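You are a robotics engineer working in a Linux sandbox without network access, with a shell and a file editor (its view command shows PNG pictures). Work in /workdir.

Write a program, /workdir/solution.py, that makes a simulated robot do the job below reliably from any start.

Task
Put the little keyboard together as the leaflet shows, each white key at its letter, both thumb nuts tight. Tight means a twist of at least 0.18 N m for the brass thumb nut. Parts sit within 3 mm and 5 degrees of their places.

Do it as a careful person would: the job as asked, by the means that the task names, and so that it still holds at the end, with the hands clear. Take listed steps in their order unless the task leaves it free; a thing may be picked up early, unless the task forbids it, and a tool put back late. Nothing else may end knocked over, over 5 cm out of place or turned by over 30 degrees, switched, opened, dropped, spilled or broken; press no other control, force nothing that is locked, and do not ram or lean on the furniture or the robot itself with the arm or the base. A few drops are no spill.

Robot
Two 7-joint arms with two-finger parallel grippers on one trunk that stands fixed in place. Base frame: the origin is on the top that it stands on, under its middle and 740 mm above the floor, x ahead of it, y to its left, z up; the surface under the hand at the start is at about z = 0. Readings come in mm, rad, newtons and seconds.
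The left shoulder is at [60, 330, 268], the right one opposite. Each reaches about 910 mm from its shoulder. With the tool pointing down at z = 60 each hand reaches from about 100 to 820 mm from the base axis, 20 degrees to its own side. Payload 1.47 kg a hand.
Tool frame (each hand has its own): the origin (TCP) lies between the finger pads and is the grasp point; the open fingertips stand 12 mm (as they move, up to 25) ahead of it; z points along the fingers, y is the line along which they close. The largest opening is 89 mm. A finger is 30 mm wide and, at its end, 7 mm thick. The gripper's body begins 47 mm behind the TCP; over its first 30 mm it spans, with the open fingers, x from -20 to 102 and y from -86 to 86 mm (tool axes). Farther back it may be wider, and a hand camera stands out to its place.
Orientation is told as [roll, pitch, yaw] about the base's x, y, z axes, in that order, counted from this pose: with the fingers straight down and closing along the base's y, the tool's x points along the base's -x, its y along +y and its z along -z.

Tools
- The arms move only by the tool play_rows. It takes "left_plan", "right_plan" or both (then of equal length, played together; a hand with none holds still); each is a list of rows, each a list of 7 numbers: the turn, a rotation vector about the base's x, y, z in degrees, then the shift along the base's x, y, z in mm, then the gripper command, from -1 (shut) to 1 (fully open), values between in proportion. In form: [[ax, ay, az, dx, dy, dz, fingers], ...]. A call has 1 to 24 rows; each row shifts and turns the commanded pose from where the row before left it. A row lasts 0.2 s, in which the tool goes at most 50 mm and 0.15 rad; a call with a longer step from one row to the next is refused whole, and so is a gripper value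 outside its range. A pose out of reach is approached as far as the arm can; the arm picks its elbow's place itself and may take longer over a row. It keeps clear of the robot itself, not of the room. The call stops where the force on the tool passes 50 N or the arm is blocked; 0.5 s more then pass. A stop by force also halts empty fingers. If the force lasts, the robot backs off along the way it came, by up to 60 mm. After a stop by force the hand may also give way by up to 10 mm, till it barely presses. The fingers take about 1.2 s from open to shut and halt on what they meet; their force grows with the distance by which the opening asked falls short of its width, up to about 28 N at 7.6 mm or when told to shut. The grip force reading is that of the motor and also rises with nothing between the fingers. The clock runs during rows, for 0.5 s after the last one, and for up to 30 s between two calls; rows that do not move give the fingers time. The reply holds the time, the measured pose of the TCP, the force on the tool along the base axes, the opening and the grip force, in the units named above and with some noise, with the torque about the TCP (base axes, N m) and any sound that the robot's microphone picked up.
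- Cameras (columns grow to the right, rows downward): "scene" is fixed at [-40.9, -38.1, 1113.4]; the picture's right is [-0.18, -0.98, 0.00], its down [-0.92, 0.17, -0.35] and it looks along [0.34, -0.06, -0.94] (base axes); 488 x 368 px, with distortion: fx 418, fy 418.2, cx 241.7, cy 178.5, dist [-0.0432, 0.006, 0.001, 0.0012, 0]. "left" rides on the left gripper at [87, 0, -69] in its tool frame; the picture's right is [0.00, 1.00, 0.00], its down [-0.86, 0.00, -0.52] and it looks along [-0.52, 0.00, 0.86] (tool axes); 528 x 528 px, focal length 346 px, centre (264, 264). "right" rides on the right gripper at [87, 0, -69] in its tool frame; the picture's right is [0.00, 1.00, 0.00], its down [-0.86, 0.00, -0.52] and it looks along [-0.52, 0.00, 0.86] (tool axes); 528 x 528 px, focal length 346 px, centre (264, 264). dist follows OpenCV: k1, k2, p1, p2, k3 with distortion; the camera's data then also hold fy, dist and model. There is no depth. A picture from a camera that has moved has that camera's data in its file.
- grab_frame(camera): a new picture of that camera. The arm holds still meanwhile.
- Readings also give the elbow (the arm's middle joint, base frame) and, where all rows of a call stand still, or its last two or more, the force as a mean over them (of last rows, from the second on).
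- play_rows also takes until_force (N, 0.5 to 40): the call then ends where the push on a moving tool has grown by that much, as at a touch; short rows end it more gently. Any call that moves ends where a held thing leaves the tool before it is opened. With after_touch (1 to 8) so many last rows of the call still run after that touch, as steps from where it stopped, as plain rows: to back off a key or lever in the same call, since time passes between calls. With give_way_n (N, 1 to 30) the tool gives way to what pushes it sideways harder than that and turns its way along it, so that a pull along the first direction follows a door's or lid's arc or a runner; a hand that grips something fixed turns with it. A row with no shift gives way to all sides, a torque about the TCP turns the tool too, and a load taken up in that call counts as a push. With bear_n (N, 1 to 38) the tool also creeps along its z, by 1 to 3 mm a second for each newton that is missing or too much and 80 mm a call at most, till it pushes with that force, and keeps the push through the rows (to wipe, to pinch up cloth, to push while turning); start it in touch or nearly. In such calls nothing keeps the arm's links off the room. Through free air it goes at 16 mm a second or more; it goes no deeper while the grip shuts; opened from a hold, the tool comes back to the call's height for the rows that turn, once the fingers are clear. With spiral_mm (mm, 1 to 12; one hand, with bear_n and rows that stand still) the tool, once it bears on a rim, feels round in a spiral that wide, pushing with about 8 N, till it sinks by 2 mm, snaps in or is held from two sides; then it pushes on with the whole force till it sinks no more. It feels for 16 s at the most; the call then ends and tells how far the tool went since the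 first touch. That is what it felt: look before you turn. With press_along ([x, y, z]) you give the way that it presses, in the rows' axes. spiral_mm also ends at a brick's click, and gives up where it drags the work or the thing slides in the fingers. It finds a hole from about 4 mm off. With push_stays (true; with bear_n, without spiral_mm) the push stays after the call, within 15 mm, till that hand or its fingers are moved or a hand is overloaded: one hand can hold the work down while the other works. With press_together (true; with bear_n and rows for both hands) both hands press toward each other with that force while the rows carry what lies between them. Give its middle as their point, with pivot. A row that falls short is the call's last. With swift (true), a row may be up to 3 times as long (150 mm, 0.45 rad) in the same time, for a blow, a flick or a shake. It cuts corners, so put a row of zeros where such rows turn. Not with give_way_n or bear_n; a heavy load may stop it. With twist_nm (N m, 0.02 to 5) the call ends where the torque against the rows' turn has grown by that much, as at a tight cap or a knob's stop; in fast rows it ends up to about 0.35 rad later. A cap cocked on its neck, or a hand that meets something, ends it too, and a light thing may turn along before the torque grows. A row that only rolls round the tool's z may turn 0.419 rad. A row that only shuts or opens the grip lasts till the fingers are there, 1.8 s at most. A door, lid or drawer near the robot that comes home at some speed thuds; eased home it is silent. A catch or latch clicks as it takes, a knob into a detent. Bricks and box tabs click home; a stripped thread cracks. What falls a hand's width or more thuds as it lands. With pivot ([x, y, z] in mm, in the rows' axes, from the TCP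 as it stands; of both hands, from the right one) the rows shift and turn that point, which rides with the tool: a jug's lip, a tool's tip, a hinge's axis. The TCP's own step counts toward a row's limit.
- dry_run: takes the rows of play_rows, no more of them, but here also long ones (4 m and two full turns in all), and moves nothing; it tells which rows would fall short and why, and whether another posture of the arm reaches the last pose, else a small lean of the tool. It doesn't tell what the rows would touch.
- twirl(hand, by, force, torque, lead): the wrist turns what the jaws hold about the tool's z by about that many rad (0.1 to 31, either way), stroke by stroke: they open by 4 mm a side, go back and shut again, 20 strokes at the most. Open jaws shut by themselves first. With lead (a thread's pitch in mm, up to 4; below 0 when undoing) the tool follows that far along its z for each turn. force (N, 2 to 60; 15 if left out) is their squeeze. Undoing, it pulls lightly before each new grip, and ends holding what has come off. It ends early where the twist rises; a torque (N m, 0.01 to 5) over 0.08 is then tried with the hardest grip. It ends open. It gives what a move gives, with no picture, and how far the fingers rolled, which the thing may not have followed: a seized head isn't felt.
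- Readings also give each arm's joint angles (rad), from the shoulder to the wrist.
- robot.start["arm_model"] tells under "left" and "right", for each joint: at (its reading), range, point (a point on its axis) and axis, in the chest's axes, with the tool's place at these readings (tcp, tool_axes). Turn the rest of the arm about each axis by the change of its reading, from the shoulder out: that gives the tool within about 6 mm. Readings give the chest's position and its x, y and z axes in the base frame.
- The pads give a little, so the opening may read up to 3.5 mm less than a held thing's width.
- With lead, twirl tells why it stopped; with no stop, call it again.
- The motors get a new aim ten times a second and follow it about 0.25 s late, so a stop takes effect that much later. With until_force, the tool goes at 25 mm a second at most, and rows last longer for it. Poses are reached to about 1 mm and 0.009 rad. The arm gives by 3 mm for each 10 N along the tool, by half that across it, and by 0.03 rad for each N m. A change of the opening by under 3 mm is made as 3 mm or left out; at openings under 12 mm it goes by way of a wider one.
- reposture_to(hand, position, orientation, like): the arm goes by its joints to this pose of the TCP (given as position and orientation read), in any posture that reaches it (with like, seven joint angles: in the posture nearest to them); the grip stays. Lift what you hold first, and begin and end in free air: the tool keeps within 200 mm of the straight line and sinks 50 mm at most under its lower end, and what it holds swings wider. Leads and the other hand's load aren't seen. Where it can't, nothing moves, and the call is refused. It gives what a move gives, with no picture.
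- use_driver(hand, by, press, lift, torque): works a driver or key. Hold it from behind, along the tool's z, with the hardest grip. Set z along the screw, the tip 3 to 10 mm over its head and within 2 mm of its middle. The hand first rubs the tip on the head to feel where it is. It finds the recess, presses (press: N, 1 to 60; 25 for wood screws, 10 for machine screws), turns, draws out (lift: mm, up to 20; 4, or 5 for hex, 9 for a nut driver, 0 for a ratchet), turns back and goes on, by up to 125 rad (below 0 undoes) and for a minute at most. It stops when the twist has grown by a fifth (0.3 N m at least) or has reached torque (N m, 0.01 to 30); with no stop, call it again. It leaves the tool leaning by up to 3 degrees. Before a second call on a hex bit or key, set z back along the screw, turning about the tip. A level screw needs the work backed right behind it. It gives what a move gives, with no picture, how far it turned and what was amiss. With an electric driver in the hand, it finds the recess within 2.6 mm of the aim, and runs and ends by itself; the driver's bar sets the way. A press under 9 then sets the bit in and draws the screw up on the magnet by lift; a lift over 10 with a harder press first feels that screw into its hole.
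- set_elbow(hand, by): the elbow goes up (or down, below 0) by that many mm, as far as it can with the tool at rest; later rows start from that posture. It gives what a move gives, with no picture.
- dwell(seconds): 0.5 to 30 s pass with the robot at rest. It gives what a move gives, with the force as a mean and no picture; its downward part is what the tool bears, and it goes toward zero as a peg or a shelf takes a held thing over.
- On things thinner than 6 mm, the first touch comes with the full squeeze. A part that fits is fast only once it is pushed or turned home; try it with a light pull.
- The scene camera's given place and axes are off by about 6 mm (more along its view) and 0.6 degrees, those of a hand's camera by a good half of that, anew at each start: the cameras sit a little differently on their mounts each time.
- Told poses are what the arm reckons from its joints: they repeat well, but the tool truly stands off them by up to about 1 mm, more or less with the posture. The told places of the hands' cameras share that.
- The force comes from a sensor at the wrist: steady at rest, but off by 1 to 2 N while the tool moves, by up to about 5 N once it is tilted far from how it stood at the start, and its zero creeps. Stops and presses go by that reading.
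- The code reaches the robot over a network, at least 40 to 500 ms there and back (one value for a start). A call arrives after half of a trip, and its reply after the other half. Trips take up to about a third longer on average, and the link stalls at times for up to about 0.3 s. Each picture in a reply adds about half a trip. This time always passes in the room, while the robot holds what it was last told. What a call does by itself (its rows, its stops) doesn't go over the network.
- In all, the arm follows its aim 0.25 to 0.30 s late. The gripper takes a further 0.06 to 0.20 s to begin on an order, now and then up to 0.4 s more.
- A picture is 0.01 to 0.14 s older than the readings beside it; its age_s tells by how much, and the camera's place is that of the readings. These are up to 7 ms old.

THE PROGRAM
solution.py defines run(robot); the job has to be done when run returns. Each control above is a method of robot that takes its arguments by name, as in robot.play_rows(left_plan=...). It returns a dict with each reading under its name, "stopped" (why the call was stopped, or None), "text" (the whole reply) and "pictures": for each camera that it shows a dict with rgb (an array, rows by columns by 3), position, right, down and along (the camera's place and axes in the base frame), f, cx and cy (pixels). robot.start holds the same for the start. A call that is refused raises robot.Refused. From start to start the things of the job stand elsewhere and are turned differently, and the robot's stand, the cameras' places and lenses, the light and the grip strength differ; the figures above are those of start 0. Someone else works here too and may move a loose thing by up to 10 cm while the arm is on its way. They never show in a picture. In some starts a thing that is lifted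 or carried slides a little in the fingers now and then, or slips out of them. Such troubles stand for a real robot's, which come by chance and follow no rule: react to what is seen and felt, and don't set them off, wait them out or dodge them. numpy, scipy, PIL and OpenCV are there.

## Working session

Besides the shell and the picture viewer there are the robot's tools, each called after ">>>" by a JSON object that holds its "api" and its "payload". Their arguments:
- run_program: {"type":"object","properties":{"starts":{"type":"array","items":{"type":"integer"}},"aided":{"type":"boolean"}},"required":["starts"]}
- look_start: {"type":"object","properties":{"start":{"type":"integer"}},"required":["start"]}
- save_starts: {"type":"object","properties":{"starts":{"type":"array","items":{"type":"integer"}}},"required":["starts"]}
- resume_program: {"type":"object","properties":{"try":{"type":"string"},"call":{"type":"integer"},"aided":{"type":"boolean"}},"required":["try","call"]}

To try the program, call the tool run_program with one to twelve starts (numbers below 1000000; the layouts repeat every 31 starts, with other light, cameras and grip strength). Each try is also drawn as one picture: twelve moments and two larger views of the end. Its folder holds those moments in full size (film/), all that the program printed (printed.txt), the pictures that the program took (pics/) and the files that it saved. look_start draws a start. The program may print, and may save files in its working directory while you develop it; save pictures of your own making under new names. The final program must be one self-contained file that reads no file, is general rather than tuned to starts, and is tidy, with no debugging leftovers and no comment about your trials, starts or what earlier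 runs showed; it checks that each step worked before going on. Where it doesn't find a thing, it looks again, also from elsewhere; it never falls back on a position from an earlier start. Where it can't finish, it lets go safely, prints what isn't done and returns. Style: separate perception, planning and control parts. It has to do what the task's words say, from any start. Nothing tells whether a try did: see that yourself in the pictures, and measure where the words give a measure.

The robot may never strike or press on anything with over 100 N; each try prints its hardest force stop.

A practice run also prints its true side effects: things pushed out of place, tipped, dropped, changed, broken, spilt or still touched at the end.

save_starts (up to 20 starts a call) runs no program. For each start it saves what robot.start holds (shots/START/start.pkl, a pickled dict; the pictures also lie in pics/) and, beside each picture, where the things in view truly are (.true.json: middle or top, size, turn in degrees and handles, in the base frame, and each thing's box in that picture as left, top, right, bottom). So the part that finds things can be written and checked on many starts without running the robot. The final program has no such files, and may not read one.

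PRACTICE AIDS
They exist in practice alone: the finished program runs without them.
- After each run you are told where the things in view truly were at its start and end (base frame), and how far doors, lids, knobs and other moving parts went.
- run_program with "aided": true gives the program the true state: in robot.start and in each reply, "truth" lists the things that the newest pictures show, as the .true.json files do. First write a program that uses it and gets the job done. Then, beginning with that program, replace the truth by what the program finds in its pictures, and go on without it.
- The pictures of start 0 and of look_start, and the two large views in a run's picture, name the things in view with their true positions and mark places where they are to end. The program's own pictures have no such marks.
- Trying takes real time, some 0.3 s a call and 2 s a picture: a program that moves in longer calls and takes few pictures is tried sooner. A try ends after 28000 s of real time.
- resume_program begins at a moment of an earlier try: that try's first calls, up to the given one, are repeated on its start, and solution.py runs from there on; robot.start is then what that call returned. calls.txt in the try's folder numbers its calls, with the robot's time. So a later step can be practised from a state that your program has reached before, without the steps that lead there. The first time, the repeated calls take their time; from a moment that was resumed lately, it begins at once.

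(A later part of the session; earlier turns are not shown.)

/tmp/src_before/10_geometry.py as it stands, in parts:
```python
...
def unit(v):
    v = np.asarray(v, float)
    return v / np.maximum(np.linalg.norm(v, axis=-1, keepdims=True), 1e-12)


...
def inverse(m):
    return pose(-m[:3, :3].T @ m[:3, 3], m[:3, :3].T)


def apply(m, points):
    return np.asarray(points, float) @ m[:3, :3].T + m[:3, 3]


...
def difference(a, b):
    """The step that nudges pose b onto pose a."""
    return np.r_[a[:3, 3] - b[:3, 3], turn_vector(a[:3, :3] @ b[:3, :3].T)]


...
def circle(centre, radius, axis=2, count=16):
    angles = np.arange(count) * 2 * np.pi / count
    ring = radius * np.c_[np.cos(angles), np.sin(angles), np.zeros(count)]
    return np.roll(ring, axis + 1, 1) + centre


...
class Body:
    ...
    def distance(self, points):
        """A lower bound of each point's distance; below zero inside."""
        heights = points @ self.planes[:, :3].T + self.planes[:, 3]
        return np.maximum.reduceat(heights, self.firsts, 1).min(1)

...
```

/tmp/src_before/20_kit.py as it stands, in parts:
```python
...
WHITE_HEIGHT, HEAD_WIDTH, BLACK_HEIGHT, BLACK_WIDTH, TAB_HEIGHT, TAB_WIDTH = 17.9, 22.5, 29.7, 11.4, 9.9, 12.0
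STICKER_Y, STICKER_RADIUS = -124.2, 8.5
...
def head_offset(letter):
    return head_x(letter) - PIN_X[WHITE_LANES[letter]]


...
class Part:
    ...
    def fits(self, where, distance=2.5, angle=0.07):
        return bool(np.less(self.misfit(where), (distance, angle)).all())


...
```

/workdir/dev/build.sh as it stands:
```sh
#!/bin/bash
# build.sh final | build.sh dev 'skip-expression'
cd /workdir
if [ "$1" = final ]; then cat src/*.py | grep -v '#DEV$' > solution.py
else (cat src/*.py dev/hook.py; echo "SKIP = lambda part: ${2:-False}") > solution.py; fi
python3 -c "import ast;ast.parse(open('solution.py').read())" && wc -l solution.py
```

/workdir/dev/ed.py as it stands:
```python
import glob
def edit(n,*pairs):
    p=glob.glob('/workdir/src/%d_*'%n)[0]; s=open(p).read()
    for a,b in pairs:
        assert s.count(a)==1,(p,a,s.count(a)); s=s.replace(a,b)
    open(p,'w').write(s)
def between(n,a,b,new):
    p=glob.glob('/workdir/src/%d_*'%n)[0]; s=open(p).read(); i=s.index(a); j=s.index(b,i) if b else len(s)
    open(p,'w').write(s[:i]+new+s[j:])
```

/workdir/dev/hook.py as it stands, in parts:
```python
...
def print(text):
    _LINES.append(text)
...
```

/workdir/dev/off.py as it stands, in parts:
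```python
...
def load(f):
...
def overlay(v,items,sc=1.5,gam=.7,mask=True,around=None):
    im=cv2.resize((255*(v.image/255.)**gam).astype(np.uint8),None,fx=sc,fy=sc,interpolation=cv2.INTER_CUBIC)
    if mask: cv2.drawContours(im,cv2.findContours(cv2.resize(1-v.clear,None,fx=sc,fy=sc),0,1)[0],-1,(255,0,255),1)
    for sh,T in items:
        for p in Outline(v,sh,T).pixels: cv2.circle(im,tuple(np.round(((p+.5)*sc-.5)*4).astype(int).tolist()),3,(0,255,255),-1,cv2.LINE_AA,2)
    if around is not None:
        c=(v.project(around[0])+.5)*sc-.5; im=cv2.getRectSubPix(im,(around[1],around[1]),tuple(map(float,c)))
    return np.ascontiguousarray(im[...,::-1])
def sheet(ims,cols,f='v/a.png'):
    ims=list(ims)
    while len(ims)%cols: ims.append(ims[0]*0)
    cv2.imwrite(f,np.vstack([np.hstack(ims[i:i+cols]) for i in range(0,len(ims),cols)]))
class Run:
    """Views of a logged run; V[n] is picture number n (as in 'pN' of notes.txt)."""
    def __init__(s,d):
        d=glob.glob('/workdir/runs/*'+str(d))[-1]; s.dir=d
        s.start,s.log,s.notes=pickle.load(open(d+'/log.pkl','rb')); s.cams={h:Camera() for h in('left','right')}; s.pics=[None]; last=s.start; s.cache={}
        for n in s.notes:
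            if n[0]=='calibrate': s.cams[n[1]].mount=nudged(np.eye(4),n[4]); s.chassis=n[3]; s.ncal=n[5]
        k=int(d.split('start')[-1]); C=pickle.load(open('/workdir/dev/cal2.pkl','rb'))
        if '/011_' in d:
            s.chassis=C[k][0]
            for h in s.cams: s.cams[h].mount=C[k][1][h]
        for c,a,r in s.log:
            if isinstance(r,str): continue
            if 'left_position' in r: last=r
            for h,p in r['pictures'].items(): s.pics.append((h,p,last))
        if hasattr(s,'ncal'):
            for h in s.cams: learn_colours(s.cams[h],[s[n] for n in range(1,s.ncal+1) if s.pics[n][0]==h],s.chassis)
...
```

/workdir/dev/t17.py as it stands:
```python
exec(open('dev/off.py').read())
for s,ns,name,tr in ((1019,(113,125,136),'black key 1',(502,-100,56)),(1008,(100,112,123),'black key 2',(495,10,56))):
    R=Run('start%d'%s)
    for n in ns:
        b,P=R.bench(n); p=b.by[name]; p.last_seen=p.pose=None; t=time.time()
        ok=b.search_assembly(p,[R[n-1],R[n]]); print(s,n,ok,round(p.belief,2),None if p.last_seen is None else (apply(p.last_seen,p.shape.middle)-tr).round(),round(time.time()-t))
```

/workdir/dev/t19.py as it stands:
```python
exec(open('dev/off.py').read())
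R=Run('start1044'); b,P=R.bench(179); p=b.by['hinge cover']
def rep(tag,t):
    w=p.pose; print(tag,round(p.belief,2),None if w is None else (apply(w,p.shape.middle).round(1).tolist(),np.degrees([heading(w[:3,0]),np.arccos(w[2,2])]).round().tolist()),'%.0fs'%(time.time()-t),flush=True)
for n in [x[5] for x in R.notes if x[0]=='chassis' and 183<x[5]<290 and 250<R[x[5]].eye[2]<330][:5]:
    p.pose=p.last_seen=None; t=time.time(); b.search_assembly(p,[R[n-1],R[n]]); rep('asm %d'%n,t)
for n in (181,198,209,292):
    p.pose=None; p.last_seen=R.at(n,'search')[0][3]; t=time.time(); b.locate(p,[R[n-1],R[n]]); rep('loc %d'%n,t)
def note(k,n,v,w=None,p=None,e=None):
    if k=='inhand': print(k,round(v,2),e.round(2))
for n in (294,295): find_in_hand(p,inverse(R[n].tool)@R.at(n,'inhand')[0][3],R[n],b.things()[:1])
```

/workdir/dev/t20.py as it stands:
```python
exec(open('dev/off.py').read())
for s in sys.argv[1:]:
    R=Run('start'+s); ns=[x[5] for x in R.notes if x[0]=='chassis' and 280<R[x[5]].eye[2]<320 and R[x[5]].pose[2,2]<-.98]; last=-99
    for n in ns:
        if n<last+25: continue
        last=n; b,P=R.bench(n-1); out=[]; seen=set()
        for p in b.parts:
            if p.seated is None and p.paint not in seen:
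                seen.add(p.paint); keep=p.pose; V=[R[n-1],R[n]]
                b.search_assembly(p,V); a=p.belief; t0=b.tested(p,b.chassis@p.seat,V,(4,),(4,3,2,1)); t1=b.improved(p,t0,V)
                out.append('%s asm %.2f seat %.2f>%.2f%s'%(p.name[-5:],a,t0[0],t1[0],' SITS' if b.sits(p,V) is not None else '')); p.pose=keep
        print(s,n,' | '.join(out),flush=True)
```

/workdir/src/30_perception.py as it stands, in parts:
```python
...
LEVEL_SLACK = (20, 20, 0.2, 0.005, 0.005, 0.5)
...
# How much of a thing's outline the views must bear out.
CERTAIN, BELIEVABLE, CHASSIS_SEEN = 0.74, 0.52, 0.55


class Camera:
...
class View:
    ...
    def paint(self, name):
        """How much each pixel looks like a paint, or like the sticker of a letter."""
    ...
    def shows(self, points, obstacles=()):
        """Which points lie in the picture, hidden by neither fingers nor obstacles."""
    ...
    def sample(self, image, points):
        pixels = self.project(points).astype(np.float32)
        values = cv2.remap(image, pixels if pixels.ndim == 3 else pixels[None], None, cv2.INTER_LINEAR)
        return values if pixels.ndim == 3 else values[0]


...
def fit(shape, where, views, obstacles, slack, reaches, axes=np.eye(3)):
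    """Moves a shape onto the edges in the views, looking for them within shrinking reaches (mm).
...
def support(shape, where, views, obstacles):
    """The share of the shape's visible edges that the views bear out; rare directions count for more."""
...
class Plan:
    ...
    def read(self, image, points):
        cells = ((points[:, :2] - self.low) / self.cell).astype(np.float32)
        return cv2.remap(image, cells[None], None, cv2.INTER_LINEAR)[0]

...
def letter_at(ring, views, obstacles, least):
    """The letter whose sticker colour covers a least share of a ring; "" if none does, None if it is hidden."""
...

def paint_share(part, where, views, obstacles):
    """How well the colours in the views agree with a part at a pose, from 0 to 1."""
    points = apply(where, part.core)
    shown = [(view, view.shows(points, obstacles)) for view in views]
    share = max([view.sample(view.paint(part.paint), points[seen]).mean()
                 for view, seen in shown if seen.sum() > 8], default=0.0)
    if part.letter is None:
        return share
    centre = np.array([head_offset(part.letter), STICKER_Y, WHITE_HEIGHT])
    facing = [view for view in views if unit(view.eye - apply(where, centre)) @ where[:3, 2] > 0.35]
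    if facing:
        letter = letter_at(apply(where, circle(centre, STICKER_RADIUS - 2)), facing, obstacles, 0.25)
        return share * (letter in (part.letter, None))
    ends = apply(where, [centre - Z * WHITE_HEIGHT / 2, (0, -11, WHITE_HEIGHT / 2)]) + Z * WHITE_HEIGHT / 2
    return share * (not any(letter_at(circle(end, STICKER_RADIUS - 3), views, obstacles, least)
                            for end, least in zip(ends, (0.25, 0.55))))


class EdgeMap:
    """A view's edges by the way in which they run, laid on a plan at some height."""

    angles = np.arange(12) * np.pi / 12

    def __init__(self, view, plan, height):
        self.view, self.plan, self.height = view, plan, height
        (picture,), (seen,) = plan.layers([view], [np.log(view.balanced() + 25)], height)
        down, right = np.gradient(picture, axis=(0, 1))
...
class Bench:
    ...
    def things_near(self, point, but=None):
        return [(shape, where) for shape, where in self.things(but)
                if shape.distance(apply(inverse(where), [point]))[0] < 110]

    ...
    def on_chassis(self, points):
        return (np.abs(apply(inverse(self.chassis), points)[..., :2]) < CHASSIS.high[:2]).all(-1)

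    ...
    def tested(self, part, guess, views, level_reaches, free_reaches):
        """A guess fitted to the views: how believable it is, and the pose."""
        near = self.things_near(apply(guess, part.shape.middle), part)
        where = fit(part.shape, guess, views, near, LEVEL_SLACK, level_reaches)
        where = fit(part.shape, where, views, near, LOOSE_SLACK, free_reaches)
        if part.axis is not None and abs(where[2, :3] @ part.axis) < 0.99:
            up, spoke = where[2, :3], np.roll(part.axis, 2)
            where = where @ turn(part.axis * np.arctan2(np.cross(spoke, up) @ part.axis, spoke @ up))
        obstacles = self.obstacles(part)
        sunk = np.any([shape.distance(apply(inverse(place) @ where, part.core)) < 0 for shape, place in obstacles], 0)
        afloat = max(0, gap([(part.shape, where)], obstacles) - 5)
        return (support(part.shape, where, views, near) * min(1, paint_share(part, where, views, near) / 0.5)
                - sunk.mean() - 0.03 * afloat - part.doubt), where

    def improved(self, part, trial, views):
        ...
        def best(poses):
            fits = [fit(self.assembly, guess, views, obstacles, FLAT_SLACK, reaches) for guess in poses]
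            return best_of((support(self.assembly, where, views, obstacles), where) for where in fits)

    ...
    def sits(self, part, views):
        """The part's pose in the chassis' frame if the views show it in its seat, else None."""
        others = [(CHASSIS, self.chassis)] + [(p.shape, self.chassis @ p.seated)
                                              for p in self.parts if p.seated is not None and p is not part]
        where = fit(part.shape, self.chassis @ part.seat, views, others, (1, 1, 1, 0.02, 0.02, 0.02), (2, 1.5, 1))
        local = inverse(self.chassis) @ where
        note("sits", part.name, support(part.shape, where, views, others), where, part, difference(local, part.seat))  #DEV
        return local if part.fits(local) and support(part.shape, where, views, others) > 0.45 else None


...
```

```bash
cd /workdir; cat > /tmp/t.py <<'E'
exec(open('dev/off.py').read())
r=pickle.load(open('/tmp/s1.pkl','rb'))+pickle.load(open('/tmp/s2.pkl','rb')); ims=[]; runs={}
for x in r:
    if x[1] and x[4]<.45:
        print(x[2],round(x[3],2),round(float(x[4]),2),x[6:],end=' | ')
        if len(ims)<12:
            R=runs.setdefault(x[6],None) or Run('start'+x[6]); runs[x[6]]=R; p=PART[x[8]]; w=R.chassis@p.seat
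            ims.append(overlay(R[x[7]],[],2,1.,False,(apply(w,(0,-124,18) if p.letter else p.shape.middle),300)))
sheet(ims,6)
print()
for s,R in runs.items(): print(s,[round(float(x[2]),2) for x in R.notes if x[0]=='search' and 'nut' in x[1]])
E
python3 /tmp/t.py
```

```text
far 0.91 0.41 ('190', 137, 'white key C') | near 0.85 0.32 ('190', 162, 'thumb nut 2') | far 0.87 0.4 ('190', 164, 'white key C') | far 0.87 0.0 ('195', 130, "white key C'") | near 0.79 0.24 ('195', 155, 'thumb nut 2') | far 0.93 0.0 ('195', 157, "white key C'") | far 0.6 0.24 ('195', 157, 'thumb nut 1') | far 0.72 0.26 ('195', 157, 'thumb nut 2') | near 0.82 0.25 ('196', 157, 'thumb nut 1') | near 0.78 0.33 ('209', 196, 'thumb nut 1') | near 0.75 0.24 ('1035', 198, 'thumb nut 1') | 
190 [0.86, 0.9, 0.88, 0.84, 0.8]
195 [0.76, 0.76, 0.76, 0.75, 0.79, 0.83, 0.79]
196 [0.79, 0.74, 0.74, 0.87, 0.86]
209 [0.78, 0.75, 0.75, 0.8, 0.77]
1035 [0.73, 0.73, 0.73, 0.63, 0.73, 0.68]
```

View /workdir/v/a.png

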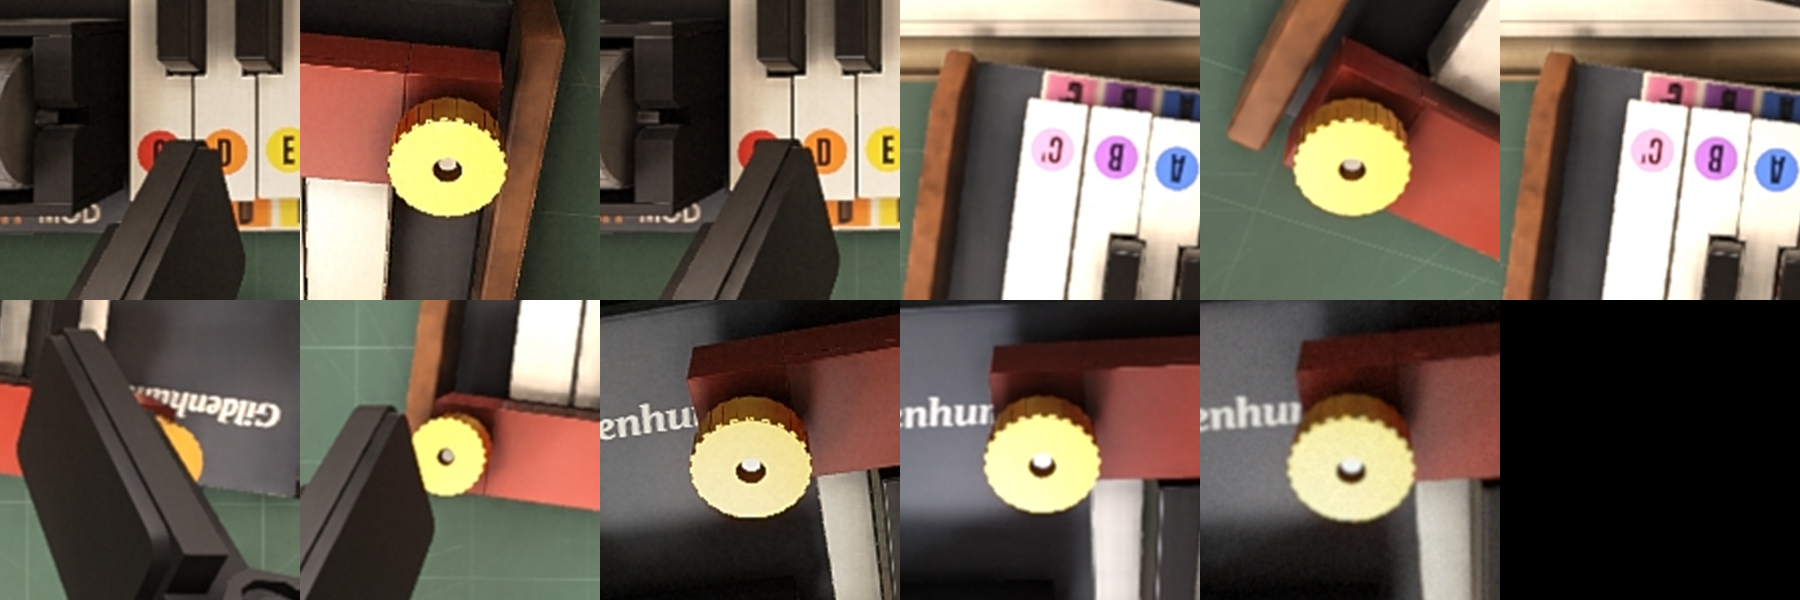

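```bash
cd /workdir; cat > /tmp/e.py <<'E'
import sys; sys.path.insert(0,'/workdir/dev')
from ed import *
between(30,"def paint_share(","class EdgeMap:",'''def paint_share(part, where, views, obstacles):
    """How much of a part at a pose shows its paint, in the view that shows it best."""
    points = apply(where, part.core)
    shown = [(view, view.shows(points, obstacles)) for view in views]
    return max([view.sample(view.paint(part.paint), points[seen]).mean()
                for view, seen in shown if seen.sum() > 8], default=0.0)


def sticker_agreement(part, where, views, obstacles):
    """How well the stickers in the views agree with a part at a pose, from 0 to 1."""
    if part.letter is None:
        return 1.0
    centre = np.array([head_offset(part.letter), STICKER_Y, WHITE_HEIGHT])
    facing = [view for view in views if unit(view.eye - apply(where, centre)) @ where[:3, 2] > 0.35]
    if facing:
        letter = letter_at(apply(where, circle(centre, STICKER_RADIUS - 2)), facing, obstacles, 0.25)
        if letter == "" and part.letter == "C'":
            return 0.85  # its pale sticker may drown in glare, and no other key has its shape
        return float(letter in (part.letter, None))
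    ends = apply(where, [centre - Z * WHITE_HEIGHT / 2, (0, -11, WHITE_HEIGHT / 2)]) + Z * WHITE_HEIGHT / 2
    return float(not any(letter_at(circle(end, STICKER_RADIUS - 3), views, obstacles, least)
                         for end, least in zip(ends, (0.25, 0.55))))


''')
edit(30,('''        near = self.things_near(apply(guess, part.shape.middle), part)
        where = fit(part.shape, guess, views, near, LEVEL_SLACK''','''        place = apply(guess, part.shape.middle)
        near = self.things_near(place, part)
        where = fit(part.shape, guess, views, near, LEVEL_SLACK'''),
('''        sunk = np.any([shape.distance(apply(inverse(place) @ where, part.core)) < 0 for shape, place in obstacles], 0)
''','''        sunk = np.any([shape.distance(apply(inverse(at) @ where, part.core)) < 0 for shape, at in obstacles], 0)
'''),
('''        return (support(part.shape, where, views, near) * min(1, paint_share(part, where, views, near) / 0.5)
                - sunk.mean() - 0.03 * afloat - part.doubt), where
''','''        colours = min(1, 2 * paint_share(part, where, views, near)) * sticker_agreement(part, where, views, near)
        doubt = part.doubt + CLUTTER * self.on_chassis(place) + sunk.mean() + 0.03 * afloat
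        return support(part.shape, where, views, near) * colours - doubt, where
'''),
('''CERTAIN, BELIEVABLE, CHASSIS_SEEN = 0.74, 0.52, 0.55
''','''CERTAIN, BELIEVABLE, CHASSIS_SEEN = 0.74, 0.52, 0.55
CLUTTER = 0.1  # how much more, among the many edges of the assembly
'''),
('''        note("sits", part.name, support(part.shape, where, views, others), where, part, difference(local, part.seat))  #DEV
        return local if part.fits(local) and support(part.shape, where, views, others) > 0.45 else None
''','''        belief = (support(part.shape, where, views, others) + paint_share(part, where, views, others)) / 2
        note("sits", part.name, belief, where, part, difference(local, part.seat))  #DEV
        return local if part.fits(local) and belief > 0.4 + 2 * part.doubt else None
'''))
E
python3 /tmp/e.py
(timeout 500 python3 dev/t20.py 1041 1000 1009 1014 > /tmp/a1.txt 2>&1 &); timeout 500 python3 dev/t19.py;  timeout 300 python3 dev/t17.py; sleep 60; cut -c1-200 /tmp/a1.txt; cat dev/t_ph.py | head -20
```

```text
asm 185 0.42 None 11s
asm 188 0.81 ([504.9, 118.0, 65.8], [-81.0, 29.0]) 11s
asm 200 0.79 ([504.8, 118.0, 66.1], [-81.0, 29.0]) 11s
asm 211 0.46 None 9s
asm 223 0.35 None 8s
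loc 181 0.1 None 1s
loc 198 0.79 ([505.1, 117.0, 66.7], [-81.0, 28.0]) 1s
loc 209 0.41 None 2s
loc 292 0.81 ([504.5, 117.0, 66.0], [99.0, 29.0]) 1s
inhand 0.73 [21.73  0.04  0.4  -0.    0.    0.  ]
inhand 0.7 [21.92  0.06  0.77  0.    0.01  0.  ]
1019 113 True 0.54 [-25.  -2.  -1.] 12
1019 125 True 0.7 [-1.  1.  0.] 10
1019 136 True 0.7 [-1.  2. -0.] 8
1008 100 True 0.7 [-1. -0.  0.] 8
1008 112 True 0.71 [-0. -0. -0.] 9
1008 123 True 0.69 [-0.  0.  0.] 9
1041 90 ey C' asm 0.44 seat -0.18>-0.18 | key 1 asm 0.31 seat -0.04>-0.04 | wheel asm 0.04 seat -0.10>-0.10 | wheel asm 0.40 seat -0.10>-0.10 | cover asm 0.08 seat 0.10>0.10 | nut 1 asm 0.53 seat -0.1
1041 178 ey C' asm 0.49 seat -0.16>-0.16 | cover asm 0.14 seat 0.01>0.01 | nut 1 asm 0.45 seat -0.13>-0.13
1000 24 key C asm 0.36 seat -0.20>-0.20 | key 1 asm 0.47 seat -0.13>-0.13 | wheel asm 0.55 seat -0.10>-0.10 | wheel asm 0.47 seat -0.10>-0.10 | cover asm 0.55 seat 0.29>0.46 SITS | nut 1 asm 0.49 seat
1000 56 key D asm 0.47 seat -0.15>-0.15 | key 1 asm 0.49 seat -0.24>-0.24 | wheel asm 0.13 seat -0.10>-0.10 | wheel asm 0.42 seat -0.10>-0.10 | cover asm 0.51 seat 0.29>0.34 SITS | nut 1 asm 0.49 seat
1000 115 key B asm 0.63 seat -0.20>-0.20 | key 1 asm 0.47 seat -0.06>-0.06 | wheel asm 0.10 seat -0.10>-0.10 | wheel asm 0.47 seat -0.10>-0.10 | cover asm 0.18 seat 0.21>0.21 | nut 1 asm 0.30 seat -0.
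exec(open('dev/off.py').read())
for s in sys.argv[1:]:
    R=Run(s); S=[R[n] for n in range(1,R.ncal+1) if R[n].eye[2]>380]
    b=Bench(); b.chassis=R.chassis; b.board=find_board(S); b4=find_board([v for v in S if abs(v.eye[1])<300])
    t=time.time(); b.search_all(S); print(round(time.time()-t),end="s ")
    extra=[kit()[i] for i in (0,8,13,14,15,16)]
    for p in extra: b.search(p,S,b.whole_plan())
    close={}
    for x in R.notes:
        if x[0]=='search': last=x
        if x[0]=='grasp' and last[1]==x[1]: close.setdefault(x[1][:5],[]).append(last[2])
    print(s,'W %.2f'%min(p.belief for p in b.parts[:8]),' '.join('%.2f'%p.belief for p in b.parts[8:]),'| ph',' '.join('%.2f'%p.belief for p in extra),flush=True)
```

```bash
cd /workdir; (timeout 500 python3 dev/t_ph.py start204 start195 start191 start1046 > /tmp/a1.txt 2>&1 &); timeout 500 python3 dev/t_ph.py start207 start209 start190 start1044; sleep 20; cat /tmp/a1.txt
dev/build.sh final; awk 'length>120{print FNR": "length}' solution.py; grep -n "note(\|skip(\|DEV\|belief =.*part\.belief" solution.py; python3 - <<'E'
import ast,re,builtins
s=open('/workdir/solution.py').read(); t=ast.parse(s)
names=set()
for n in ast.walk(t):
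    if isinstance(n,(ast.FunctionDef,ast.ClassDef)): names.add(n.name)
    if isinstance(n,ast.Name) and isinstance(n.ctx,ast.Store): names.add(n.id)
    if isinstance(n,ast.Attribute) and isinstance(n.ctx,ast.Store): names.add(n.attr)
    if isinstance(n,ast.arg): names.add(n.arg)
print('once:',[n for n in names if len(re.findall(r'\b'+n+r'\b',s))<2])
print('undefined:',{n.id for n in ast.walk(t) if isinstance(n,ast.Name)}-names-set(dir(builtins)))
E
```

```text
53s start207 W 0.71 0.76 0.83 0.80 0.79 0.52 0.87 0.87 0.80 0.90 0.68 | ph 0.05 0.52 0.29 0.28 0.16 0.28
43s start209 W 0.90 0.77 0.77 0.74 0.73 0.72 0.87 0.83 0.88 0.78 0.75 | ph 0.02 0.41 0.53 0.30 0.26 0.33
31s start190 W 0.90 0.82 0.83 0.81 0.80 0.83 0.90 0.87 0.90 0.86 0.90 | ph 0.08 0.34 0.32 0.36 0.23 0.32
65s start1044 W 0.70 0.77 0.76 0.76 0.73 0.71 0.90 0.86 0.80 0.75 0.80 | ph 0.10 0.32 0.26 0.24 0.14 0.00
59s start204 W 0.78 0.77 0.74 0.73 0.72 0.66 0.85 0.83 0.70 0.77 0.72 | ph 0.22 0.29 0.26 0.28 0.17 0.25
52s start195 W 0.90 0.76 0.75 0.74 0.73 0.71 0.86 0.84 0.90 0.75 0.76 | ph 0.35 0.36 0.35 0.38 0.23 0.26
54s start191 W 0.83 0.76 0.74 0.73 0.68 0.50 0.86 0.83 0.89 0.83 0.85 | ph 0.37 0.50 0.45 0.12 0.21 0.35
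38s start1046 W 0.76 0.77 0.78 0.78 0.76 0.71 0.88 0.81 0.95 0.89 0.83 | ph 0.02 0.38 0.50 0.23 0.25 0.35
2067 solution.py
once: ['__len__']
undefined: {'cv2', 'itertools', 'Rotation', 'collections', 'setback', 'ConvexHull', 'np', 'refusal', 'functools'}
```

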